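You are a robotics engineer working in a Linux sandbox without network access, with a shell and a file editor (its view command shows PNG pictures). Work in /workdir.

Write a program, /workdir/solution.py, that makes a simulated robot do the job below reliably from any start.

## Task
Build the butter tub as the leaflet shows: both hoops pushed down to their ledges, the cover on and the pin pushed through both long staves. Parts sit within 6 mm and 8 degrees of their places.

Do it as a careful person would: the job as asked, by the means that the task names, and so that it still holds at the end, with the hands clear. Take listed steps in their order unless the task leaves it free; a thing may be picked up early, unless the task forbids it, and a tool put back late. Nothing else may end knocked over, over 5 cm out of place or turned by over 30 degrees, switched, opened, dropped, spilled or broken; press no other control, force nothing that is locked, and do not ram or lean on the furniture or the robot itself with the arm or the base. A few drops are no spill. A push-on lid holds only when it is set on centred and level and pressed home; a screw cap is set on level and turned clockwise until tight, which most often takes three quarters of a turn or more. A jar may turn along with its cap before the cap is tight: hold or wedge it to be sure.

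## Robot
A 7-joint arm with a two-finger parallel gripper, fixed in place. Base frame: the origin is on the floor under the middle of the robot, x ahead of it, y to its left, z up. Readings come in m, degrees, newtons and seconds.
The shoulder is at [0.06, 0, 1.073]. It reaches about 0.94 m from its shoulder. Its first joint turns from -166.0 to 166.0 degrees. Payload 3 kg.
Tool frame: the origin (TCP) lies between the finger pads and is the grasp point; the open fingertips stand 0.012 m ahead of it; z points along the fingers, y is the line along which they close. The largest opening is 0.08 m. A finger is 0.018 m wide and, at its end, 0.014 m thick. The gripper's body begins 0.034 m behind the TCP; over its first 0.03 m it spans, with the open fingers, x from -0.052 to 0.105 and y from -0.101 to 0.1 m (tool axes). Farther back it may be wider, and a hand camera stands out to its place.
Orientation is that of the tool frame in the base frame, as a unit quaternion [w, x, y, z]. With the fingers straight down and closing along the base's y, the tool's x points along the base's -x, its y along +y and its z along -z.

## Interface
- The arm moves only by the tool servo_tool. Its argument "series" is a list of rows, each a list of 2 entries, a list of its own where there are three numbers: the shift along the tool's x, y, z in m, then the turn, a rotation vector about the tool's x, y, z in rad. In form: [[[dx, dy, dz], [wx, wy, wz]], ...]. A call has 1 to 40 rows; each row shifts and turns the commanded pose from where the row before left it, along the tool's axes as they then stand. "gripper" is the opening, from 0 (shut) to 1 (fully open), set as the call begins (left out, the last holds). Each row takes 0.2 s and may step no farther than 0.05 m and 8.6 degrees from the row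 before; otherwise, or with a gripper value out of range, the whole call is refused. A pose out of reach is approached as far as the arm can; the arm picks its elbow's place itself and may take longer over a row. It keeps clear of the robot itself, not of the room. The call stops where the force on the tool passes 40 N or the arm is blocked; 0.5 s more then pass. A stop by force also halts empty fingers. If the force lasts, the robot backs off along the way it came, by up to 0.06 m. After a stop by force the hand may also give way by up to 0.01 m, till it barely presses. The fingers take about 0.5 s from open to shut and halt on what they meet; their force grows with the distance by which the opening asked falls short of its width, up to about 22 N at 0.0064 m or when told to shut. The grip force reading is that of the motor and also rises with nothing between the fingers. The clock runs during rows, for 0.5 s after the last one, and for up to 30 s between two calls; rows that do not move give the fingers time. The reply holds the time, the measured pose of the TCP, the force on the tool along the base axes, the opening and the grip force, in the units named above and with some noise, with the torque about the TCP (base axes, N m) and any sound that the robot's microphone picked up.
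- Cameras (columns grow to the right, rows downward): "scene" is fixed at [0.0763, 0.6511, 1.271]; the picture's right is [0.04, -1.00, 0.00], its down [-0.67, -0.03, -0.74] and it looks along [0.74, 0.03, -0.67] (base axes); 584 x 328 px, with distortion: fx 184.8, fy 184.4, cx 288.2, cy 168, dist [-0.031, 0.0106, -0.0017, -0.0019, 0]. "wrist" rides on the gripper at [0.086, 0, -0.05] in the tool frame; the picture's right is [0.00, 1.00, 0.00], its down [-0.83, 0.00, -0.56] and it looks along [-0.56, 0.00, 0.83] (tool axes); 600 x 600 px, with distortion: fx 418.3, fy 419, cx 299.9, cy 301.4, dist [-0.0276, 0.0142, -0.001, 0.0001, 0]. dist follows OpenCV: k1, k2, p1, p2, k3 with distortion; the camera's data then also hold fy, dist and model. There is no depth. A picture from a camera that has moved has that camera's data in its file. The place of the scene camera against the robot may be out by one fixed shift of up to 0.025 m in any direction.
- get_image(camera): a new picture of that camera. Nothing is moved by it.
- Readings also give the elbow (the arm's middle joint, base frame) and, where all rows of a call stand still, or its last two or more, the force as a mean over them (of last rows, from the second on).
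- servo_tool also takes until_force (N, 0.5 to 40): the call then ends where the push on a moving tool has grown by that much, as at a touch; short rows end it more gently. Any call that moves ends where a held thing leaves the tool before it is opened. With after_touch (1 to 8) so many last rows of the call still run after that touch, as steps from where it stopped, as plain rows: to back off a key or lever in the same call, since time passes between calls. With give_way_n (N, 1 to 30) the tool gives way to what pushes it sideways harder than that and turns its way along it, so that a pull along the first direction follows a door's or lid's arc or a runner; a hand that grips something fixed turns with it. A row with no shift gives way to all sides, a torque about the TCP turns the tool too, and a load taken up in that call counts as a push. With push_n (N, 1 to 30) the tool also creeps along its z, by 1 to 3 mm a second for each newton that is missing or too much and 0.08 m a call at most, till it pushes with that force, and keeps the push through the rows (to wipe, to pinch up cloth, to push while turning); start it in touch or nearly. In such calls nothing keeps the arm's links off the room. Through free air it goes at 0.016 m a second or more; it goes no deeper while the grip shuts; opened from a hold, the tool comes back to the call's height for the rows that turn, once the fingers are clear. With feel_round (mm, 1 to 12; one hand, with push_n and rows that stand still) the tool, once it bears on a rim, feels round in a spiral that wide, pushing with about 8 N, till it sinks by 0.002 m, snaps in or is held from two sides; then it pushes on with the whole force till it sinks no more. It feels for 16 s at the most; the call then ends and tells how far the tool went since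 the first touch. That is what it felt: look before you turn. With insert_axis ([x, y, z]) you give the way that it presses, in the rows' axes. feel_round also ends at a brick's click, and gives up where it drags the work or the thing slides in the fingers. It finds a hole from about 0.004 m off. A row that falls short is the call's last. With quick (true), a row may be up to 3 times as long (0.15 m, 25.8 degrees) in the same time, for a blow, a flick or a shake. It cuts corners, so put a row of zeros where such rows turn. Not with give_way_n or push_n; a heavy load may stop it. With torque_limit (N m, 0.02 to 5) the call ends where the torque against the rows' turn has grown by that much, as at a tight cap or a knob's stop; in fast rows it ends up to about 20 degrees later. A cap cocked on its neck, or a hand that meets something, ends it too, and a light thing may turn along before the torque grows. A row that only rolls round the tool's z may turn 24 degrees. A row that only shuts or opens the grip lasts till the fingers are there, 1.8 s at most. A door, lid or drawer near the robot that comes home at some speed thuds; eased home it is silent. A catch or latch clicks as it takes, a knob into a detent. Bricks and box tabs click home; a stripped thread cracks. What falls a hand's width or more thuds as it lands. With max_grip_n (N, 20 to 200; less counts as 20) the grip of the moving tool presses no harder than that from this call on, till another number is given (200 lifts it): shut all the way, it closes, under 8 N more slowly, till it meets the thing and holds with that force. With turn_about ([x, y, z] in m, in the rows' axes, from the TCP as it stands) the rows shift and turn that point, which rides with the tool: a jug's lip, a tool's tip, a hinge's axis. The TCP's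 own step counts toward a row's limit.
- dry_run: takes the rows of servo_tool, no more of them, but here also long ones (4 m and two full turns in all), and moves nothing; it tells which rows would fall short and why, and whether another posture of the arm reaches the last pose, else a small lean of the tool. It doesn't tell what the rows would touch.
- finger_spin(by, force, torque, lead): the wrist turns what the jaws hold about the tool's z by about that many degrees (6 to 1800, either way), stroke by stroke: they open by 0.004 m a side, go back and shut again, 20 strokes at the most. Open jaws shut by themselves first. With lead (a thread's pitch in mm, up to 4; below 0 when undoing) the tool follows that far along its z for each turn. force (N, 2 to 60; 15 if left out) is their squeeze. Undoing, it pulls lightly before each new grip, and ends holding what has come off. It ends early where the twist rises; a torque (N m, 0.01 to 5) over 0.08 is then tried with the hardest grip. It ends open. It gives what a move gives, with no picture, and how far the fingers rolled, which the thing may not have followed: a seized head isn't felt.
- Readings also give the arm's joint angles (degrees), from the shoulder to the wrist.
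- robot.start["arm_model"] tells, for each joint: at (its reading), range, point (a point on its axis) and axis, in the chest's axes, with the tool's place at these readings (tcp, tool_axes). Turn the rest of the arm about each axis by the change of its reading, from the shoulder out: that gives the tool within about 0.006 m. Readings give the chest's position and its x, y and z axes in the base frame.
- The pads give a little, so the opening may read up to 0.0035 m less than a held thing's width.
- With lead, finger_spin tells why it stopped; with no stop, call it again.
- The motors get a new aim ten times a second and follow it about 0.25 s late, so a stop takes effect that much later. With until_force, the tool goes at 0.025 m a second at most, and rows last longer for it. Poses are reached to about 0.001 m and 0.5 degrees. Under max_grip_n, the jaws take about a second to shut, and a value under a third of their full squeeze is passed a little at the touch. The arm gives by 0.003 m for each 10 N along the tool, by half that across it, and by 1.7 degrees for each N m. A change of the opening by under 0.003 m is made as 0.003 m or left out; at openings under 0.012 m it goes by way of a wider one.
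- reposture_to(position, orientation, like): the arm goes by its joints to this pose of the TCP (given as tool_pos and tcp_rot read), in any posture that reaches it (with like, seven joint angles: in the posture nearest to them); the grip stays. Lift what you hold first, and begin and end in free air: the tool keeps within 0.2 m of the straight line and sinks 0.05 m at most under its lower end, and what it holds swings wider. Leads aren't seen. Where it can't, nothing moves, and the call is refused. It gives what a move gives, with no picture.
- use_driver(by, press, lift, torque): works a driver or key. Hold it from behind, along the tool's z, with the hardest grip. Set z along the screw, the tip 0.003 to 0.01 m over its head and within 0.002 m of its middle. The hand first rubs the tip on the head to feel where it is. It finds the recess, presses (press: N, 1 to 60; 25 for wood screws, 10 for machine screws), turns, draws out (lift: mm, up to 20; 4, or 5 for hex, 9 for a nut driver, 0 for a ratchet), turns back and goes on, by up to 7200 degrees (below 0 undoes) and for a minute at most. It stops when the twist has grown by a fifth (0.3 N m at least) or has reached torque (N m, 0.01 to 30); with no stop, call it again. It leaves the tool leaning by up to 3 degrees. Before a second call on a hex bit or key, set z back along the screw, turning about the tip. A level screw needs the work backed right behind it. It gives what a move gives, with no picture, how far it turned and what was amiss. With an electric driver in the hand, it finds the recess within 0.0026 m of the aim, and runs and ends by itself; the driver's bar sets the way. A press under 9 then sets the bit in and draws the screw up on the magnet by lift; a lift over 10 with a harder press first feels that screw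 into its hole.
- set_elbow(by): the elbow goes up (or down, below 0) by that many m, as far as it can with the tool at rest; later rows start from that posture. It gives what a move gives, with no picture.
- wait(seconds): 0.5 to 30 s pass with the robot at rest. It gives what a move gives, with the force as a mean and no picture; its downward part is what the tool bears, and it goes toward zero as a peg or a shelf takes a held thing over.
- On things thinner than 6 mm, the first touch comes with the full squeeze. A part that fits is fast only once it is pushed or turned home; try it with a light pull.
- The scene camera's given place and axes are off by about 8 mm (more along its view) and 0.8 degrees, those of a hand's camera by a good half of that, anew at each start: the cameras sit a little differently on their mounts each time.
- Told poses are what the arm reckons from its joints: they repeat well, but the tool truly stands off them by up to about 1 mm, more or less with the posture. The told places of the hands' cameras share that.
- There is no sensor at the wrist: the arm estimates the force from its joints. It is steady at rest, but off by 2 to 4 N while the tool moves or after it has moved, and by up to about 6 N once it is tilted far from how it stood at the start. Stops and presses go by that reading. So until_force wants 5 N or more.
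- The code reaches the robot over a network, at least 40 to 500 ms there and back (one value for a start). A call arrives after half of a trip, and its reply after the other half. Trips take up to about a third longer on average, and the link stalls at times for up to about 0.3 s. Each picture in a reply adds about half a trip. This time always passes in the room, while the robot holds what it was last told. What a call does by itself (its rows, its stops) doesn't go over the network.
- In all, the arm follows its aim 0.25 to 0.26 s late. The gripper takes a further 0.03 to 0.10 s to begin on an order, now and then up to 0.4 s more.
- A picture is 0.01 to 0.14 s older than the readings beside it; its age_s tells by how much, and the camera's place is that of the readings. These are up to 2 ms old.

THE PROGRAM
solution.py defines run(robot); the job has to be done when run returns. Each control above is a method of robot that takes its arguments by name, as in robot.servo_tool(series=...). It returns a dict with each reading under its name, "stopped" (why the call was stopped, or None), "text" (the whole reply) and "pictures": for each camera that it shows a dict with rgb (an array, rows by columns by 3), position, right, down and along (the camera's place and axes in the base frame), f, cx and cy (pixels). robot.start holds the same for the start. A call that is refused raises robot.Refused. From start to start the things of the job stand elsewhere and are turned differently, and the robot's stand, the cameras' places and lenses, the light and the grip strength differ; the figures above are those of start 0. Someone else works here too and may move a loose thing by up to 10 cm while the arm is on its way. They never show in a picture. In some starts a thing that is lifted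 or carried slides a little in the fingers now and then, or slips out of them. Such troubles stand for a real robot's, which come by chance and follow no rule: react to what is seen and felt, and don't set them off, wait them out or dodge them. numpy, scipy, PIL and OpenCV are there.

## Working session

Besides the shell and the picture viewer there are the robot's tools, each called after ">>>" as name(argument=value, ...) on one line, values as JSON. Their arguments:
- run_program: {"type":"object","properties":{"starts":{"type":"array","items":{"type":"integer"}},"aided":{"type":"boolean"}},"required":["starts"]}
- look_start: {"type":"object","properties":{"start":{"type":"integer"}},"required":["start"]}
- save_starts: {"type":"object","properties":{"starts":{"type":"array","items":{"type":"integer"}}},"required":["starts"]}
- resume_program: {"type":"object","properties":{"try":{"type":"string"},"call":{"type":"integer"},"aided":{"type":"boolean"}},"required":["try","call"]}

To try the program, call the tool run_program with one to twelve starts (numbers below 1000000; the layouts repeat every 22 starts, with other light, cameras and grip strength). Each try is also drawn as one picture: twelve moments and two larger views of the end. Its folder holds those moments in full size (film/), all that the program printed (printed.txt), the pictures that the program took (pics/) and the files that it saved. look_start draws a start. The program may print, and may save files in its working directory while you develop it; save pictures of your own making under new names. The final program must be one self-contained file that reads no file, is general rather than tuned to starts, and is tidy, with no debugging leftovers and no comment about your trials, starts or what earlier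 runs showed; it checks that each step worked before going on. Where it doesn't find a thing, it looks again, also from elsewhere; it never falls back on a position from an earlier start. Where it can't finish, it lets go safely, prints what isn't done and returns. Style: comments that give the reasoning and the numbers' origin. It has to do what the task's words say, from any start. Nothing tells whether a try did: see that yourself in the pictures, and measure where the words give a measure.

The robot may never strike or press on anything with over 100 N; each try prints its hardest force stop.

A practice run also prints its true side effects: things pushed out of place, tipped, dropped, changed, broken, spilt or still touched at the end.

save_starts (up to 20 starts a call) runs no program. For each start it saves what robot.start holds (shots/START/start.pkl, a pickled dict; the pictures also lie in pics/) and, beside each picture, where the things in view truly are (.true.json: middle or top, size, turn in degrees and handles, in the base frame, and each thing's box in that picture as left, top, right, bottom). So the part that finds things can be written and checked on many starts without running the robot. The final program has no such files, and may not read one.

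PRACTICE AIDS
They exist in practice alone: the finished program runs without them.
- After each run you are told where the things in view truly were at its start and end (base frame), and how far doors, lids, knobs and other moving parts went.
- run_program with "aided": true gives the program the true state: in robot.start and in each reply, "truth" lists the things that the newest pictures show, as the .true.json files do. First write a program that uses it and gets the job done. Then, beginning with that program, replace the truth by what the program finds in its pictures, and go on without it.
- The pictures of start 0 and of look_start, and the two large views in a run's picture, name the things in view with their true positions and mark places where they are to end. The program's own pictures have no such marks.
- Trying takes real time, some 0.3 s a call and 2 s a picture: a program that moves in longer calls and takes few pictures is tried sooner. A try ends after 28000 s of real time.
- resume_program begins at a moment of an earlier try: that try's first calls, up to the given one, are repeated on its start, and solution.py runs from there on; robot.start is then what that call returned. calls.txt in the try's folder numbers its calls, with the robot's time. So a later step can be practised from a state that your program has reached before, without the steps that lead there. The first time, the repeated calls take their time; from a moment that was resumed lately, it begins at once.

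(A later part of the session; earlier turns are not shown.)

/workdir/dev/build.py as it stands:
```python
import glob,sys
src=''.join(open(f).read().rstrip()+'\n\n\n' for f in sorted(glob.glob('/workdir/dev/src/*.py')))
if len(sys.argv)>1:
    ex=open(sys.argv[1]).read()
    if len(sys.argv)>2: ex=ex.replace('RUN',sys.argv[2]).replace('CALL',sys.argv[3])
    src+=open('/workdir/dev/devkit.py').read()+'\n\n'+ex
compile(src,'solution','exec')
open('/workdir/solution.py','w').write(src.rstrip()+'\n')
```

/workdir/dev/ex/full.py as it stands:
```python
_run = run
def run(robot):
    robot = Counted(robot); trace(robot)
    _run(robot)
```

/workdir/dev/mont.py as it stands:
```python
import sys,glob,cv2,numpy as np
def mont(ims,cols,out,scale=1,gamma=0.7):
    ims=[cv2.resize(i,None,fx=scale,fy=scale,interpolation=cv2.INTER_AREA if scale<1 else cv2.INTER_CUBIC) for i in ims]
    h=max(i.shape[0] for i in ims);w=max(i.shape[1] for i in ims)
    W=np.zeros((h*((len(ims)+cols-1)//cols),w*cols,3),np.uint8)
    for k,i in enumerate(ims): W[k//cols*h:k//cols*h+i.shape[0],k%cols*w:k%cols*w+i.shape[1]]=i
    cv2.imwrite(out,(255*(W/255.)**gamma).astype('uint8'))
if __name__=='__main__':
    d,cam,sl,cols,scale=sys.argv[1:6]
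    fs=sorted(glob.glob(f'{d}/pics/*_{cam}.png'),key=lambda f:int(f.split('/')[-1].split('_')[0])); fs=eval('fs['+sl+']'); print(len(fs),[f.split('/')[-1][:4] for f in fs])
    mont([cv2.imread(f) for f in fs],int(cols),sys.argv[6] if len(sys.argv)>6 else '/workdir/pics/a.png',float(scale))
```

```bash
cd /workdir/dev && cat src/86_hand.py; cat lib.py; cat ex/res.py; cat v.py
```

```text
# ------------------------------------------------------------------ handling the parts


class Hand:
    """Takes, carries, sets down and slides parts. Each step is checked by touch or by sight."""

    def __init__(self, scene):
        self.scene, self.arm = scene, scene.arm
        self.part = self.grip = self.width = None       # what it holds, and that part's pose in the tool frame

    @property
    def boxes(self):
        held = placed(self.grip, self.part.shape.boxes) if self.part else NO_BOXES
        return np.concatenate([hand_boxes(self.arm.opening), held])

    def go(self, q, goal):
        travel(self.arm, q, goal, self.boxes, self.scene.obstacles(self.part))

    def glance(self, part, views):
        """A last look, for someone may have moved the part meanwhile. Gives the small motion by which its pose changed."""
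        scene, view, before = self.scene, self.arm.picture(), part.T
        here = scene.refit(part, [view], (4, 3, 2))
        if here.shown > 150 and (here.score < 0.3 or norm(here.middle - part.middle) > 6 * MM):
            scene.views = []
            raise Trouble(f"the {part.shape.name} seems to have moved")
        part.T = scene.refit(part, views + [view], (3, 2, 2)).T
        scene.views = []
        return part.T @ inv(before)

    def take(self, part, hold, views):
        arm = self.arm
        opening = opening_for(hold.width, PLAY)
        arm.grip(opening)
        # A symmetric part is from now on reckoned in the turn for which the grasp was planned.
        part.failed, part.T = [inv(hold.T) @ part.T @ T for T in part.failed], hold.T
        goal = hold.T @ hold.grasp
        part.failed.append(hold.grasp)      # till it has been set down well
        self.go(hold.q_empty, shifted(goal, hold.way))
        goal = self.glance(part, views) @ goal
        # Where the bite is small, the fingertips go on till they feel what the part lies on.
        deeper = 2.5 * MM * hold.shallow
        arm.servo(shifted(goal, hold.way))
        if arm.feel(goal, shifted(goal, -deeper * UP)) < deeper + 2.5 * MM:
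            arm.grip(0)
            self.width = hold.width
            if self.is_gripping():
                self.part, self.grip = part, inv(arm.T) @ part.T
                return self.lift(hold)
            arm.grip(opening)
        arm.feel(shifted(goal, hold.way), force=15)
        raise Trouble(f"the fingers did not get hold of the {part.shape.name}")

    def is_gripping(self):
        # The pads give by up to 3.5 mm.
        return max(self.width - 5 * MM, 0.35 * self.width) < self.arm.opening < self.width + 2.5 * MM

    def lift(self, hold):
        """Lift the part free, and see that it still sits well enough in the fingers to be carried."""
        arm, part, start, way, gripped = self.arm, self.part, self.arm.T, hold.laden[-1], self.grip
        if arm.feel(shifted(start, 0.3 * way), force=14) > 4 * MM and self.is_gripping():
            arm.servo(start)
            self.let_go(hold.way)
            raise Trouble(f"the {part.shape.name} is caught on something")
        arm.servo(shifted(start, way), step=0.015)
        if not self.measure():
            arm.feel(start, force=6)
            self.let_go(hold.way)
            self.scene.look_round(part.middle)
            raise Trouble(f"the {part.shape.name} was not to be seen in the fingers")
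        if apart(inv(gripped), inv(self.grip))[0] > 6 * MM and point_gaps(arm.T[None, :3, 3], part.boxes).min() > 3 * MM:
            raise Trouble(f"the {part.shape.name} has slid to the ends of the fingers")

    def measure(self):
        """See how the part sits in the fingers, for it may slide or swing. Gives the view, if it shows that."""
        arm, part, view = self.arm, self.part, self.arm.picture(with_fingers=True)
        if not self.is_gripping():
            self.part = None
            self.scene.forget(part)
            self.let_go(0.03 * UP)
            self.scene.look_round(arm.T[:3, 3], 0.16)
            raise Trouble(f"the {part.shape.name} slipped out of the fingers")
        cover = np.concatenate([placed(arm.T, grown(fingers(arm.opening + MM), -0.5 * MM)), solid(self.scene.built.values())])
        held = held_pose(part.shape, arm.T, self.grip, view, cover)
        if held:
            if part.shape is PIN:       # its roll cannot be seen
                held.T = pose(axes(held.T[:3, 2], (arm.T @ self.grip)[:3, 0]), held.T[:3, 3])
            self.grip, part.T = inv(arm.T) @ held.T, held.T
        return held and view

    def bring(self, places):
        """Carry the part to where the way into the best of the places begins; gives the hold and a view from there."""
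        obstacles = self.scene.obstacles(self.part)
        for _ in range(3):
            planned = inv(self.grip)
            grasp = Grasps(planned[None], np.array([self.width]), np.zeros(1), np.zeros(1), np.zeros(1, bool))
            plan = first(cheapest([drops(self.part.shape, grasp, places, obstacles, squeeze)], obstacles)
                         for squeeze in (0, 1.5 * MM, 3 * MM))
            if not plan:
                break
            try:
                self.go(plan[0].q_laden, shifted(plan[0].T @ planned, plan[0].laden[-1]))
            finally:
                view = self.measure()
            if not view:
                break
            if np.all(np.less(apart(planned, inv(self.grip)), (2 * MM, 2 * DEG))):
                return plan[0], view
        raise Trouble(f"held as it is, the {self.part.shape.name} cannot be put there")

    def put(self, places):
        """Set the part down in one of the places, and let go once it is felt to rest there. Gives the place."""
        arm, part = self.arm, self.part
        # If it catches on an edge, it tries a little to each side.
        for aside in ((0, 0), (0, 0), (1.5, 0), (-1.5, 0), (0, 1.5), (0, -1.5)):
            hold, view = self.bring(places)
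            place, places = hold.place, [hold.place]
            if place.frame is self.scene.board:
                self.scene.refit_board([view], self.in_front())
            elif not self.sees_tub(view):
                raise Trouble("the tub is not where it was")
            if self.enter(place, pose(p=(*np.multiply(aside, MM), 0)) @ inv(place.T) @ hold.T):
                part.T, part.failed, part.slides = arm.T @ self.grip, [], []
                self.let_go(hold.way)
                return place
        self.scene.misses.append(places[0].T[:3, 3])
        raise Trouble(f"the {part.shape.name} does not go in")

    def in_front(self):
        """The boxes of the fingers and the held part, which hide some of the camera's view."""
        self.part.T = self.arm.T @ self.grip
        return grown(np.concatenate([placed(self.arm.T, fingers(self.arm.opening)), self.part.boxes]), MM)

    def sees_tub(self, view):
        return self.scene.refit_tub([view], self.in_front())

    def enter(self, place, local):
        """Lead the held part to this pose in the place's frame. If it does not get there, lead it out again and give False."""
        arm, back = self.arm, unit(place.entry[0])
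        offsets, passed, start = place.entry[::-1] + [np.zeros(3)], [arm.aim], place.frame.middle
        for leg in list(zip(offsets, offsets[1:])) if place.watched else [offsets]:
            last, grip = leg[-1] is offsets[-1], self.grip
            way = [shifted(place.T @ local @ inv(grip), offset) for offset in leg]
            arm.feel(*way, shifted(way[-1], -last * place.beyond * back), force=place.force if last else 6, step=0.004)
            passed += way
            off = arm.T[:3, 3] - way[-1][:3, 3]
            if dot(off, back) > place.slack or norm(np.cross(off, back)) > 3 * MM or not self.is_gripping():
                break
            view = place.watched and self.measure()
            if view and not (self.sees_tub(view) and dot(start - place.frame.middle, back) < 3 * MM
                             and np.all(np.less(apart(grip, self.grip), (5 * MM, 4 * DEG)))):
                break
        else:
            return True
        arm.feel(*[T for T in passed[:0:-1] if dot(T[:3, 3] - arm.T[:3, 3], back) > -MM], passed[0], force=15)
        return False

    def put_anyhow(self):
        """However the part may hang, lower it over the roomiest spot in reach till it touches, and let go."""
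        arm, scene = self.arm, self.scene
        x, y = np.meshgrid(np.arange(-0.36, 0.37, 0.03), np.arange(-0.15, 0.06, 0.03))
        spots = apply(scene.board.T, np.c_[x.ravel(), y.ravel(), 0 * x.ravel()])
        tall = boxes_of(p for p in scene.parts(self.part) if p is scene.tub or p.middle[2] > scene.floor + 0.05)
        low = np.concatenate([scene.board.boxes[1:], boxes_of(scene.parts(self.part, scene.board))])
        merit = (np.minimum(point_gaps(spots, np.concatenate([scene.clutter, tall])).min(1), 0.2)
                 + np.minimum(point_gaps(spots, low).min(1), 0.1)
                 - np.maximum(0, out_from_shoulder(spots) - 0.62) - 0.1 * norm(spots - arm.T[:3, 3], axis=1))
        spot = spots[merit.argmax()]
        above = pose(axes(-UP, arm.T[:3, 0] - arm.T[:3, 2]), spot + 0.2 * UP)
        try:
            options = np.concatenate([postures(above @ pose(rot(2, a * DEG)))[:1] for a in range(0, 360, 45)])
            q = options[np.abs(options - arm.q).max(1).argmin()]
            self.go(q, tool_pose(q))
        finally:
            arm.feel(shifted(arm.T, (spot[2] + 0.012 - arm.T[2, 3]) * UP), force=6)
            scene.forget(self.part)
            self.let_go(0.06 * UP)
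        scene.look_round(spot)

    def let_go(self, way):
        self.arm.grip(opening_for(self.width, RELEASE))
        self.part = None
        self.arm.feel(shifted(self.arm.aim, way), force=15)

    def withdraw(self):
        """End with an empty hand, clear of the work."""
        if self.part:
            self.put_anyhow()
        if self.scene.board:
            self.scene.rise()

    def straighten(self, stave, place):
        """Close the fingers round the top of a leaning stave, where that top belongs."""
        arm, play = self.arm, 0.013
        grasps = grasps_of(stave.shape)
        grasps = grasps[(grasps.width < 9 * MM) & (grasps.T[:, 2, 2] < -0.97)]
        obstacles = self.scene.obstacles(stave)
        plan = cheapest([holds(place.T, grasps, play, [MM * UP], obstacles)], obstacles)
        if plan:
            goal, self.width = place.T @ plan[0].grasp, plan[0].width
            arm.grip(opening_for(self.width, play))
            self.go(plan[0].q_empty, shifted(goal, plan[0].way))
            if arm.feel(goal) < 2.5 * MM:
                arm.grip(0)
                stave.T = place.T
            self.let_go(plan[0].way)

    def push_hoop(self, shape, sides):
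        """Push a hoop down from one of these sides. Gives how far over its ledge it stays, or None if there is no way."""
        arm, found = self.arm, pushing_way(self.scene, shape, sides)
        if not found:
            return None
        q, above, home = found
        arm.grip(0)
        self.go(q, above)
        arm.feel(shifted(home, -7 * MM * UP), force=10, step=0.004)
        height = arm.T[2, 3] - home[2, 3] + 1.5 * MM        # the pads and the ledge give by that much
        arm.servo(above)
        return height

    def slide(self, move, views):
        """Press the shut fingertips on a lying part, whose pads grip better than wood on wood, and slide it."""
        arm, part = self.arm, move.part
        part.slides.append(move.end)
        found = finger_path(self.scene, part, move.motion)
        if not found:
            raise Trouble(f"the fingers cannot get at the {part.shape.name} to slide it")
        q, path = found
        arm.grip(0)
        self.go(q, shifted(path[0], 0.04 * UP))
        self.glance(part, views)
        arm.feel(shifted(path[0], -7 * MM * UP), force=6, step=0.004)
        height = arm.T[2, 3] - path[0, 2, 3]
        if abs(height) < 6 * MM:
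            if move.sinks:
                arm.servo(rest=3, push_n=8)
                arm.servo(*shifted(path[1:], height * UP), step=0.003, turn=2 * DEG, push_n=8)
            else:
                # The arm gives by 3 mm for each 10 N, so this presses with about 8 N.
                arm.servo(shifted(path[0], (height - 2 * MM) * UP))
                arm.feel(*shifted(path[1:], (height - 2 * MM) * UP), force=15)
        arm.aim = arm.T
        done = norm((arm.T[:3, 3] - path[-1, :3, 3])[:2]) < 0.01
        part.T = move.end if done else pose(arm.T[:3, :3], np.r_[arm.T[:2, 3], path[0, 2, 3]]) @ inv(path[0]) @ part.T
        arm.servo(shifted(arm.T, 0.04 * UP))


def held_pose(shape, tool, grip, view, cover):
    """The held part as fitted to one view, from its last grip and from ways in which it may have slipped; or None."""
    def attempt(T, reaches):
        return rate(fit(Part(shape, T), [view], cover, reaches, LOOSE / 4), [view], cover)

    def slipped(swings, tilts, shifts):
        return np.array([tool @ pose(rot(1, swing * DEG) @ rot(0, tilt * DEG), (x * MM, 0, z * MM)) @ grip
                         for swing, tilt, (x, z) in product(swings, tilts, shifts)])

    def likeliest(guesses, count):
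        i = np.flatnonzero(shape.crease)[::2]
        along = shape.along[i] @ np.swapaxes(guesses[:, :3, :3], 1, 2)
        value, shown = view.evidence(apply(guesses, shape.points[i]), along, view.broad_edges())
        merit = np.minimum(value, 1).sum(1) / (shown.sum(1) + 0.3 * len(i))
        return [attempt(T, (8, 5, 3, 2, 2)) for T in guesses[np.argsort(-merit)[:count]]]

    def best(fits, least):
        # The part has to lie between the pads.
        fits = [f for f in fits if f.score > least and point_gaps(apply(tool, [0.008 * UP]), f.boxes).min() < 0.011]
        return max(fits, key=lambda f: f.gain, default=None)

    near = [attempt(tool @ grip, reaches) for reaches in ((4, 3, 2, 2), (12, 8, 5, 3, 2, 2))]
    if not best(near, 0.66):
        down = -tool[2, [0, 2]]
        shifts = [d * down + step for d in range(0, 25, 3) for step in ((0, 0), (3, 0), (-3, 0), (0, 3), (0, -3))]
        near += likeliest(slipped(range(-9, 10, 3), range(-8, 9, 2), shifts), 20)
    ticks = np.arange(-15, 16, 3)
    return (best(near, 0.55) or best(likeliest(slipped(np.arange(-90, 91, 2.5), [0], list(product(ticks, ticks))), 15), 0.6)
            or best(near, 0.45) or best([f for f in near if apart(f.T, tool @ grip)[0] < 2 * MM], 0.3))
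import glob,json,os,sys,time,pickle
os.environ.setdefault('OMP_NUM_THREADS','1'); os.environ.setdefault('OPENBLAS_NUM_THREADS','1')
for _f in sorted(glob.glob('/workdir/dev/src/*.py')):
    exec(compile(open(_f).read(),_f,'exec'))
from mont import mont
np.set_printoptions(precision=4,suppress=True,linewidth=170)
SCANS=['007_start0','007_start7']+['008_start%d'%s for s in (111,112,113,114,115,119,120,121,123,128)]
def load(run,mount=None,opening=0.08,only=None):
    mount=mount or Calibration(); out=[]; qs={}
    if os.path.exists(f'/workdir/runs/{run}/q.txt'):
        m=picmap(run); qs={m[c]:(np.array(q)*DEG,g) for c,q,g in map(json.loads,open(f'/workdir/runs/{run}/q.txt')) if c in m}
    for f in sorted(glob.glob(f'/workdir/runs/{run}/pics/*_wrist.png'),key=lambda f:int(f.split('/')[-1].split('_')[0])):
        name=int(f.split('/')[-1].split('_')[0])
        if only is not None and name not in only: continue
        p=json.load(open(f[:-4]+'.json')); p['rgb']=cv2.imread(f)[...,::-1].copy()
        if name in qs: q,g=qs[name]
        else:
            q=postures(pose(Rotation.from_matrix(np.column_stack([p[k] for k in ("right","down","along")])).as_matrix(),p['position'])@inv(CAMERA)); q=q[0] if len(q) else np.zeros(7); g=opening
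        v=View(p,mount,q,opening and g); v.name=name; out.append(v)
    return out
def views(run,cal,a,b):
    m=picmap(run); return load(run,cal,only=[m[c] for c in m if a<=c<=b])
def truth(run): return json.load(open(f'/workdir/runs/{run}/truth.json'))
COLS=[(0,255,255),(255,255,0),(255,0,255),(0,255,0),(0,0,255),(255,128,0),(0,128,255),(255,255,255),(128,255,128),(255,128,128)]
def draw(view,parts,scale=1,centre=None,half=None,lines=(),cover=True,labels=False):
    if centre is None: o=np.zeros(2); size=view.size
    else: o=view.pixels(np.asarray(centre,float))-half; size=np.array([2*half,2*half])
    M=np.array([[scale,0,-o[0]*scale],[0,scale,-o[1]*scale]],float)
    im=cv2.warpAffine(view.rgb[...,::-1].copy(),M,tuple(int(x) for x in size*scale),flags=cv2.INTER_CUBIC)
    def seg(a,b,c):
        a,b=[np.clip((view.pixels(x)-o)*scale*16,-1e6,1e6).astype(int) for x in (a,b)]
        for p,q in zip(a,b): cv2.line(im,tuple(p.tolist()),tuple(q.tolist()),c,1,cv2.LINE_AA,4)
    for k,p in enumerate(parts):
        i=seen(p,view,boxes_of([q for q in parts if q is not p and q.shape not in (BOARD,BOTTOM)]) if cover else NO_BOXES); s=p.shape
        d=s.along[i]*s.length[i,None]*0.3
        seg(apply(p.T,s.points[i]-d),apply(p.T,s.points[i]+d),COLS[k%10])
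        if labels:
            u=(view.pixels(p.middle)-o)*scale
            if np.abs(u).max()<1e4: cv2.putText(im,str(k),(int(u[0]),int(u[1])),0,0.5,COLS[k%10],2)
    if len(lines): seg(lines[:,0],lines[:,1],(0,0,255))
    return im
def scan(r):
    off,tubT,bT,k=pickle.load(open(f'/workdir/runs/{r}/cal.pkl','rb')); m=Calibration(); m.mount=off
    return load(r,m)[k:],Part(BOTTOM,tubT),Part(BOARD,bT)
def tcentre(p): return apply(p.T,(0.007,0,p.shape.height/2))
def compare(staves,T,verbose=True):
    T=[x for x in T if x['name'].endswith('stave')]; used=set(); out=[]
    for k,p in enumerate(staves):
        d=[norm(tcentre(p)-x['centre']) for x in T]; j=int(np.argmin(d)); x=T[j]
        tilt=np.degrees(np.arccos(p.T[2,2])); yaw=heading(p.T[:3,0])/DEG
        ok=d[j]<0.004 and x['name']==p.shape.name and abs(tilt-x['tilt'])<2.5
        if ok: used.add(j)
        out.append(f"{k}:{'ok' if ok else 'BAD'} {p.shape.name[0]} s{p.score:.2f} l{getattr(p,'lead',0):.2f} d{d[j]*1e3:.1f} t{tilt:.0f}/{x['tilt']}"+(f" g{p.gain:.0f} b{p.face[0]:.2f} c{p.face[1][0]:.0f},{p.face[1][1]/p.face[1][0]:.2f},{p.face[1][2]/p.face[1][0]:.2f}" if hasattr(p,'face') else ''))
    if verbose: print('  ',' | '.join(out if verbose==2 else [o for o,p in zip(out,staves) if 'BAD' in o or p.score<0.62]))
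    miss=[x for j,x in enumerate(T) if j not in used]
    print('   missed',[(x['name'][0],x['centre'],x['tilt']) for x in miss])
SH={s.name:s for s in (SHORT,LONG,LIGHT_HOOP,DARK_HOOP,COVER,PIN,BOTTOM,BOARD)}
def ref(r): return [Part(SH[n],T) for n,T in pickle.load(open(f'/workdir/runs/{r}/ref.pkl','rb'))]
def residuals(items,key):
    """items: (part, view, cover). key(point mm, along)->group; prints the shift of each group in the part's frame"""
    G={}
    for p,v,cov in items:
        f=matches(p,v,cov,3)
        if not f: continue
        i,P,n,off,cl,_=f; g=pull(v,P,n)@p.T[:3,:3]
        for k,gg,o,c in zip(i,g,off,cl):
            kk=key(p.shape.points[k]*1e3,p.shape.along[k])
            if kk is not None: G.setdefault(kk,[]).append(np.r_[gg,o,c])
    for k in sorted(G):
        A=np.array(G[k]); st,H=robust_step(A[:,:3]*1e-3,A[:,3],A[:,4],np.ones(3)*1,0.7)
        print(k,len(A),'clear %.2f'%A[:,4].mean(),st.round(2),'res %.2f'%np.median(np.abs(A[:,:3]*1e-3@st-A[:,3])[A[:,4]>0.5]) if (A[:,4]>0.5).any() else '')
def planim(b,lines=(),boxes=NO_BOXES,title='',k=430):
    im=np.full((int(.85*k),int(1.4*k),3),255,np.uint8); Bi=inv(b.T)
    px=lambda P:(np.c_[(P[:,0]+.7)*k,(0.55-P[:,1])*k]).astype(np.int32)
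    col=lambda z:tuple(int(c) for c in cv2.applyColorMap(np.uint8([[np.clip(z/0.27*255+15,0,255)]]),cv2.COLORMAP_JET)[0,0])
    for tips in sorted(corners(boxes),key=lambda t:t[:,2].max()):
        X=apply(Bi,tips); cv2.polylines(im,[cv2.convexHull(px(X))],True,col(X[:,2].max()),1)
    for l in lines:
        X=apply(Bi,l); u=px(X); cv2.line(im,tuple(u[0].tolist()),tuple(u[1].tolist()),col(X[:,2].mean()),1,cv2.LINE_AA)
    u=px(apply(Bi,SHOULDER[None]))[0]; cv2.circle(im,tuple(u.tolist()),int(.79*k),(200,200,200))
    cv2.putText(im,title,(5,15),0,0.5,(0,0,0)); cv2.rectangle(im,(0,0),(im.shape[1]-1,im.shape[0]-1),(0,0,0)); return im
exec(compile(open('/workdir/dev/devkit.py').read(),'devkit','exec'))
def cp(run,n):
    return restore(f'/workdir/runs/{run}/cp_{n}.pkl',None)
def picmap(run):
    calls=[int(l.split()[0]) for l in open(f'/workdir/runs/{run}/calls.txt') if 'get_image' in l]
    names=sorted(int(f.split('/')[-1].split('_')[0]) for f in glob.glob(f'/workdir/runs/{run}/pics/*_wrist.png'))
    names=[n for n in names if n>0]
    return dict(zip(calls[::-1],names[::-1]))
def pic(run,n,mount,opening=0.008):
    return load(run,mount,opening,only=[picmap(run)[n]])[0]
def run(robot):
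    robot = Counted(robot, CALL); trace(robot)
    job = restore('/workdir/runs/RUN/cp_CALL.pkl', robot); scene = job.scene
    scene.views = []; job.arm.aim = np.eye(4); job.arm.note(robot.start)
    n = [0]; rec = Job.recover
    def limited(j):
        n[0] += 1; rec(j)
        if n[0] > int(os.environ.get('STEPS', 9)): raise KeyboardInterrupt
    Job.recover = limited
    try: job.build()
    except KeyboardInterrupt: pass
    job.hand.withdraw()
    print([w for w, _ in job.steps_left()])
    print([(x['name'], x['centre'], x['tilt']) for x in robot.last.get('truth', []) if 'stave' not in x['name']])
from lib import *
run=sys.argv[1]; m=picmap(run)
ims=[]
for c in sys.argv[2:]:
    im=cv2.imread(f'/workdir/runs/{run}/pics/{m[int(c)]:03d}_wrist.png'); cv2.putText(im,c,(5,25),0,0.8,(0,0,255),2); ims.append(im)
mont(ims,3,'/workdir/pics/a.png',1,0.75 if len(ims)>2 else 1)
```

```bash
cd /workdir/dev && python build.py ex/full.py
```

```text
(no output)
```

>>> run_program(starts=[0,1,2], aided=true)

```text
start 0: the program ran to its end; ended at 1319 s after 887 calls; force stops 0; side effects: none; picture: runs/033_start0/film.png
truly, at the start (base frame, m): long stave middle [0.381, 0.594, 0.734], turned 12.0 degrees; short stave middle [0.177, 0.463, 0.731], turned -53.0 degrees; short stave middle [0.421, 0.486, 0.754], turned -147.0 degrees; short stave middle [0.349, 0.367, 0.753], turned -148.0 degrees; short stave middle [0.483, 0.135, 0.746], turned 120.0 degrees; long stave middle [0.245, 0.66, 0.727], turned -30.0 degrees; short stave middle [0.477, 0.227, 0.736], turned 48.0 degrees; short stave middle [0.402, 0.523, 0.792], turned -112.0 degrees; short stave middle [0.457, 0.205, 0.753], turned 139.0 degrees; short stave middle [0.5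, 0.316, 0.792], turned -115.0 degrees; light hoop middle [0.735, 0.149, 0.738], turned -45.0 degrees; dark hoop middle [0.756, -0.138, 0.738], turned -125.0 degrees; tub cover middle [0.897, 0.043, 0.746], turned -67.0 degrees; locking pin middle [0.575, 0.455, 0.733], turned -128.0 degrees; stave board middle [0.559, 0.219, 0.736], turned -45.0 degrees; tub bottom middle [0.594, 0.255, 0.744], turned -45.0 degrees
truly, at the end (base frame, m): long stave middle [0.55, 0.299, 0.825], turned 135.0 degrees; short stave middle [0.533, 0.264, 0.797], turned 171.0 degrees; short stave middle [0.649, 0.284, 0.797], turned 28.0 degrees; short stave middle [0.621, 0.311, 0.797], turned 63.0 degrees; short stave middle [0.483, 0.135, 0.746], turned 120.0 degrees; long stave middle [0.638, 0.211, 0.825], turned -45.0 degrees; short stave middle [0.477, 0.228, 0.736], turned 48.0 degrees; short stave middle [0.655, 0.246, 0.797], turned -9.0 degrees; short stave middle [0.456, 0.205, 0.752], turned 136.0 degrees; short stave middle [0.583, 0.316, 0.797], turned 99.0 degrees; dark hoop middle [0.756, -0.138, 0.738], turned -125.0 degrees; tub cover middle [0.897, 0.043, 0.746], turned -67.0 degrees; locking pin middle [0.575, 0.455, 0.733], turned -128.0 degrees
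 t1066 c100] Trouble: no short stave can be taken
checkpoint 696  t=1066 cpu=100
   tub True s0.59 [-0.   0.1 -0. ] [-0.  -0.  -0.1]
   tub True s0.59 [ 0. -0. -0.] [-0. -0. -0.]
  TUB doubt [] 0:0.77(-0.6,0.5) 1:0.57(-0.8,0.7) 2:0.70(-0.7,-0.3) 3:0.77(-0.8,0.9) 4:0.57(-0.9,0.6) 5:0.73(-0.8,0.1) 6:0.58(-1.6,0.7)
   update light hoop True s0.63 6 [ 0.1 -0.1 -0. ] [-0.  -0.1  0. ]
   update dark hoop True s0.73 3 [ 0.2 -0.  -0.1] [-0.  -0.2 -0. ]
   update cover True s0.56 4 [-0.4  0.1  1. ] [ 0.4  0.5 -0.1]
   update pin True s0.63 6 [-1.   0.5 -0.4] [0.2 0.3 3.7]
[761 t1152 c109] SEARCH 21 missing {'short stave': 3} strays 9
[761 t1152 c109] Trouble: no short stave can be taken
checkpoint 761  t=1152 cpu=109
   tub True s0.55 [ 0.   0.1 -0. ] [-0. -0.  0.]
   tub True s0.55 [ 0. -0. -0.] [-0. -0. -0.]
  TUB doubt [] 0:0.68(-0.7,0.5) 1:0.56(-0.9,0.6) 2:0.69(-0.7,-0.6) 3:0.74(-0.9,0.8) 4:0.63(-1.0,0.7) 5:0.66(-0.8,0.1) 6:0.54(-1.6,0.6)
   update light hoop True s0.59 6 [0.1 0.1 0.1] [ 0.2 -0.3 -0. ]
   update dark hoop True s0.71 5 [-0.1 -0.1 -0. ] [ 0.1  0.1 -0. ]
   update cover True s0.59 6 [ 0.3 -0.2 -0.9] [-0.4 -0.5  0.1]
   update pin True s0.65 6 [ 0.9 -0.4  0.2] [-0.2 -0.2  0.2]
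[830 t1240 c119] SEARCH 22 missing {'short stave': 3} strays 12
[830 t1240 c119] Trouble: no short stave can be taken
checkpoint 830  t=1240 cpu=119
   tub True s0.56 [ 0.1 -0.  -0. ] [-0.  0.  0.]
   tub True s0.57 [-0. -0. -0.] [0. 0. 0.]
  TUB doubt [] 0:0.71(-0.6,0.6) 1:0.51(-0.9,0.2) 2:0.65(-0.7,-0.2) 3:0.78(-0.9,0.4) 4:0.70(-1.0,-0.0) 5:0.66(-0.7,-0.0) 6:0.51(-1.5,0.5)
   update light hoop True s0.60 6 [ 0.   0.  -0.1] [-0.2  0.3  0. ]
   update dark hoop True s0.76 3 [ 0.2  0.1 -0.1] [-0.1 -0.  -0. ]
   update cover True s0.61 6 [ 0.1 -0.4 -0.3] [-0.1 -0.2 -0.4]
   update pin True s0.66 6 [-0.7  0.   0. ] [ 0.   0.1 -0.8]
[887 t1319 c129] SEARCH 19 missing {'short stave': 3} strays 11
[887 t1319 c129] Trouble: no short stave can be taken
checkpoint 887  t=1319 cpu=129
GIVING UP (dev)
GIVING UP (dev)
GIVING UP (dev)
GIVING UP (dev)
GIVING UP (dev)
GIVING UP (dev)
GIVING UP (dev)
GIVING UP (dev)
GIVING UP (dev)
GIVING UP (dev)
GIVING UP (dev)
GIVING UP (dev)
GIVING UP (dev)
GIVING UP (dev)
GIVING UP (dev)
GIVING UP (dev)
GIVING UP (dev)
GIVING UP (dev)
GIVING UP (dev)
GIVING UP (dev)
GIVING UP (dev)
Not done: the staves, putting the light hoop on, pushing the light hoop down, putting the dark hoop on, pushing the dark hoop down, putting the cover on, putting the pin on.

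start 1: the program ran to its end; ended at 2435 s after 1439 calls; force stops 0; side effects: none; picture: runs/033_start1/film.png
truly, at the start (base frame, m): long stave middle [0.029, 0.752, 0.725], turned -12.0 degrees; short stave middle [0.191, 0.496, 0.736], turned -82.0 degrees; short stave middle [-0.018, 0.654, 0.753], turned 100.0 degrees; short stave middle [0.234, 0.662, 0.736], turned -149.0 degrees; short stave middle [0.089, 0.553, 0.775], turned -16.0 degrees; long stave middle [0.183, 0.736, 0.735], turned -95.0 degrees; short stave middle [0.056, 0.596, 0.784], turned 10.0 degrees; short stave middle [0.012, 0.56, 0.794], turned -45.0 degrees; short stave middle [-0.099, 0.669, 0.732], turned 135.0 degrees; short stave middle [0.271, 0.613, 0.792], turned -123.0 degrees; light hoop middle [0.516, 0.314, 0.738], turned -51.0 degrees; dark hoop middle [0.484, 0.103, 0.738], turned -45.0 degrees; tub cover middle [0.612, 0.202, 0.746], turned -45.0 degrees; locking pin middle [0.276, 0.266, 0.737], turned 83.0 degrees; tub bottom middle [0.346, 0.431, 0.744], turned -45.0 degrees; stave board middle [0.311, 0.396, 0.736], turned -45.0 degrees
truly, at the end (base frame, m): long stave middle [0.303, 0.475, 0.825], turned 135.0 degrees; short stave middle [0.318, 0.377, 0.798], turned -117.0 degrees; short stave middle [0.285, 0.441, 0.797], turned 171.0 degrees; short stave middle [0.291, 0.404, 0.798], turned -153.0 degrees; long stave middle [0.389, 0.388, 0.825], turned -45.0 degrees; short stave middle [0.337, 0.492, 0.797], turned 99.0 degrees; light hoop middle [0.346, 0.432, 0.797], turned -173.0 degrees; dark hoop middle [0.347, 0.433, 0.84], turned -16.0 degrees; tub cover middle [0.347, 0.43, 0.869], turned -45.0 degrees; locking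 pin middle [0.35, 0.427, 0.892], turned -45.0 degrees; tub bottom middle [0.346, 0.431, 0.744], turned -45.0 degrees; stave board middle [0.311, 0.395, 0.736], turned -45.0 degrees; butter tub leaflet middle [0.662, 0.533, 0.853], turned -35.0 degrees
5,-0.3) 2:0.79(-1.7,-0.1) 3:0.72(-1.5,-0.1) 4:0.72(-1.6,0.2) 5:0.76(-1.9,-0.2) 6:0.71(-1.7,-0.1) 7:0.82(-2.3,-0.6) 8:0.37(-1.1,2.5) 9:0.61(-2.0,0.3)
   update cover True s0.75 3 [-0.   0.1 -0.6] [0.  0.  0.1]
checkpoint 1368  t=2334 cpu=107
   tub True s0.50 [ 0.   0.1 -0. ] [-0.  -0.   0.1]
   tub True s0.45 [-0.1  0.  -0. ] [-0.  0. -0.]
  TUB doubt [] 0:0.64(-2.3,-0.0) 1:0.76(-1.5,-0.3) 2:0.79(-1.7,-0.1) 3:0.72(-1.5,-0.1) 4:0.72(-1.6,0.2) 5:0.77(-1.8,-0.2) 6:0.71(-1.7,-0.1) 7:0.82(-2.3,-0.6) 8:0.37(-1.1,2.5) 9:0.61(-2.0,0.3)
[1377 t2346 c108] MOVE pin (-286,100,7) up [-1.    0.01  0.03] -> pin (4,1,163) c0.8
   update pin True s0.70 2 [ 0.6  0.4 -1. ] [ 0.1 -0.4  0.2]
  take w20 at [ -7.   0. 164.] way [ 0.87  0.   -0.5 ] down -0.88 
   glance [-0.2 -0.2  0.3]
   held s0.84   [1395 t2375 c108] in hand gap 18.7 True [-1.4  0.8 -0.1] [0.3 0.6 0. ]
   held s0.85   [1400 t2382 c109] in hand gap 18.7 True [10.2 -0.2  0.2] [-0.2 -3.4  0. ]
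   held s0.86   [1403 t2385 c109] in hand gap 18.7 True [0.5 0.1 0.4] [ 0.1 -0.2 -0. ]
   tub True s0.45 [0. 0. 0.] [-0. -0.  0.]
   held s0.83   [1406 t2390 c109] in hand gap 18.7 True [-0.3 -0.2  0.1] [-0.1  0.  -0. ]
   tub True s0.75 [ 0.1 -0.2 -0. ] [-0.  0.  0.]
   held s0.84   [1409 t2393 c109] in hand gap 18.7 True [ 0.5 -0.2 -0.3] [-0. -0.  0.]
   tub True s0.72 [-0.1 -0.1  0. ] [-0.  0. -0.]
   held s0.78   [1412 t2398 c109] in hand gap 18.7 True [-0.3  0.4  0.1] [0. 0. 0.]
   tub True s0.51 [0.1 0.3 0. ] [-0. -0. -0.]
   held s0.78   [1415 t2404 c109] in hand gap 18.7 True [-0.3 -0.6  0.1] [-0.1  0.1 -0. ]
   tub True s0.41 [ 0.2 -0.3 -0. ] [-0.  0. -0.]
   held s0.74   [1418 t2408 c109] in hand gap 18.7 True [-0.5  0.3 -0.4] [0.  0.2 0. ]
   tub True s0.32 [-0.1  0.1  0. ] [ 0.  0. -0.]
   held s0.75   [1421 t2411 c109] in hand gap 18.7 True [-0.4  0.1  0.2] [0.  0.1 0. ]
   tub True s0.36 [ 0.3  0.2 -0. ] [-0.  0.  0.]
   held s0.73   [1424 t2415 c109] in hand gap 18.7 True [ 2.  -0.3  0.1] [-0.1 -0.8  0. ]
   tub True s0.31 [-0.2  0.   0. ] [-0.  0. -0.]
   tub True s0.50 [-0.3 -0.1  0. ] [-0.   0.   0.1]
   tub True s0.60 [-0.  0.  0.] [-0.  0.  0.]
  TUB doubt [] 0:0.80(-2.0,-0.2) 1:0.76(-1.5,-0.3) 2:0.79(-1.7,-0.1) 3:0.72(-1.5,-0.1) 4:0.72(-1.6,0.2) 5:0.73(-1.7,-0.2) 6:0.71(-1.7,-0.1) 7:0.82(-2.3,-0.6) 8:0.37(-1.1,2.5) 9:0.61(-2.0,0.3)
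   update cover True s0.60 3 [-0.1 -0.   0.2] [-0.  -0.1 -0.1]
   update pin True s0.70 3 [-1.4  0.4 -0. ] [ 0.1  0.8 -0.4]
checkpoint 1435  t=2435 cpu=110
The tub is built.

start 2: the program ran to its end; ended at 2102 s after 1248 calls; force stops 1, the hardest at 49 N; side effects: none; picture: runs/033_start2/film.png
truly, at the start (base frame, m): long stave middle [0.191, 0.665, 0.82], turned -45.0 degrees; short stave middle [0.363, 0.591, 0.736], turned 84.0 degrees; short stave middle [0.046, 0.61, 0.732], turned -37.0 degrees; short stave middle [0.265, 0.449, 0.756], turned 45.0 degrees; short stave middle [0.165, 0.686, 0.792], turned -34.0 degrees; long stave middle [0.13, 0.641, 0.734], turned -6.0 degrees; short stave middle [0.269, 0.724, 0.736], turned -104.0 degrees; short stave middle [0.213, 0.554, 0.792], turned -88.0 degrees; short stave middle [0.209, 0.723, 0.792], turned 76.0 degrees; short stave middle [0.305, 0.478, 0.754], turned 58.0 degrees; light hoop middle [0.571, 0.25, 0.738], turned -22.0 degrees; dark hoop middle [0.617, 0.008, 0.738], turned 95.0 degrees; tub cover middle [0.784, 0.115, 0.746], turned 91.0 degrees; locking pin middle [0.33, 0.292, 0.747], turned -45.0 degrees
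truly, at the end (base frame, m): long stave middle [0.498, 0.353, 0.825], turned -44.0 degrees; short stave middle [0.399, 0.368, 0.798], turned -152.0 degrees; short stave middle [0.481, 0.451, 0.797], turned 63.0 degrees; long stave middle [0.41, 0.439, 0.825], turned 135.0 degrees; short stave middle [0.444, 0.457, 0.797], turned 99.0 degrees; short stave middle [0.427, 0.341, 0.797], turned -117.0 degrees; short stave middle [0.393, 0.405, 0.798], turned 172.0 degrees; light hoop middle [0.454, 0.397, 0.797], turned -156.0 degrees; dark hoop middle [0.455, 0.397, 0.84], turned 128.0 degrees; tub cover middle [0.454, 0.396, 0.869], turned -44.0 degrees; locking pin middle [0.459, 0.393, 0.892], turned -44.0 degrees; tub bottom middle [0.454, 0.396, 0.744], turned -45.0 degrees; stave board middle [0.416, 0.362, 0.736], turned -45.0 degrees; butter tub leaflet middle [0.771, 0.527, 0.853], turned -43.0 degrees
3 [-0.  0. -0.] [-0.  0.  0.]
  TUB doubt [] 0:0.70(-1.9,-0.1) 1:0.79(-1.9,-0.0) 2:0.81(-2.0,-0.0) 3:0.57(-1.9,-0.1) 4:0.48(-2.0,0.5) 5:0.74(-2.3,0.1) 6:0.54(-1.7,0.1) 7:0.73(-1.9,-0.5) 8:0.57(-2.0,0.3) 9:0.65(-1.8,0.2)
   update cover True s0.67 3 [0.  0.1 0.2] [-0.   0.1  0.1]
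checkpoint 1181  t=2003 cpu=102
   tub True s0.46 [ 0.1 -0.2 -0. ] [-0.  0.  0.]
   tub True s0.48 [-0.1 -0.  -0. ] [-0.  0. -0.]
  TUB doubt [] 0:0.41(-2.3,-0.1) 1:0.79(-1.9,-0.0) 2:0.81(-2.0,-0.0) 3:0.57(-1.9,-0.1) 4:0.48(-2.0,0.5) 5:0.60(-2.4,0.0) 6:0.54(-1.7,0.1) 7:0.73(-1.9,-0.5) 8:0.57(-2.0,0.3) 9:0.65(-1.8,0.2)
[1190 t2014 c102] MOVE pin (-14,-160,17) up [-1.    0.01  0.  ] -> pin (6,2,163) c0.3
   update pin True s0.83 2 [0.  0.2 0. ] [-0.1  0.1  0. ]
  take w20 at [ -4.   0. 163.] way [ 0.79  0.   -0.62] down -0.79 
   glance [-0.1  0.2  0. ]
   held s0.68   [1211 t2047 c103] in hand gap 18.4 True [ 0.4 -0.9  0.1] [-0.4 -0.1  0. ]
   held s0.72   [1216 t2055 c103] in hand gap 18.4 True [-0.1  0.5 -0.1] [0.2 0.1 0. ]
   tub True s0.83 [-0.1 -0.1 -0. ] [-0.  0. -0.]
   held s0.72   [1219 t2059 c103] in hand gap 18.4 True [-0.8 -0.  -0.1] [-0.   0.4 -0. ]
   tub True s0.71 [-0.2  0.  -0. ] [-0.  0. -0.]
   held s0.73   [1222 t2063 c103] in hand gap 18.4 True [ 2.  -0.   0.1] [ 0.  -1.4 -0. ]
   tub True s0.64 [ 0.2  0.1 -0. ] [-0.  0. -0.]
   held s0.69   [1225 t2068 c103] in hand gap 18.4 True [ 0.9  0.4 -0.2] [ 0.1 -0.4 -0. ]
   tub True s0.49 [-0.1  0.2  0. ] [-0.  0. -0.]
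   held s0.64   [1228 t2073 c104] in hand gap 18.4 True [-1.  -0.1  0.1] [0.  0.6 0. ]
   tub True s0.39 [-0.  -0.3 -0. ] [-0.  0. -0.]
   held s0.64   [1231 t2077 c104] in hand gap 18.4 True [-2.6 -0.   0.2] [-0.   0.7 -0. ]
   tub True s0.41 [ 0.6  0.  -0. ] [-0.  0. -0.]
   held s0.62   [1234 t2081 c104] in hand gap 18.4 True [-0.1  0.2 -0.2] [0.2 0.1 0. ]
   tub True s0.33 [-0.2 -0.1  0. ] [-0.  0.  0.]
   held s0.62   [1237 t2084 c105] in hand gap 18.4 True [ 2.7 -0.2 -0. ] [-0.2 -0.8  0. ]
   tub True s0.35 [-0.4  0.2  0. ] [ 0. -0. -0.]
   tub True s0.45 [ 0.1  0.1 -0. ] [-0.   0.  -0.1]
   tub True s0.48 [-0.1  0.1 -0. ] [-0.   0.  -0.1]
  TUB doubt [] 0:0.74(-2.3,-0.0) 1:0.79(-1.9,-0.0) 2:0.81(-2.0,-0.0) 3:0.57(-1.9,-0.1) 4:0.48(-2.0,0.5) 5:0.67(-2.4,-0.1) 6:0.54(-1.7,0.1) 7:0.73(-1.9,-0.5) 8:0.57(-2.0,0.3) 9:0.65(-1.8,0.2)
   update cover True s0.55 3 [-1.1  0.  -0.1] [ 0.1 -0.1 -0.1]
   update pin True s0.66 3 [-0.6  0.4 -0. ] [-0.1  0.5  0.8]
checkpoint 1248  t=2101 cpu=106
The tub is built.
```

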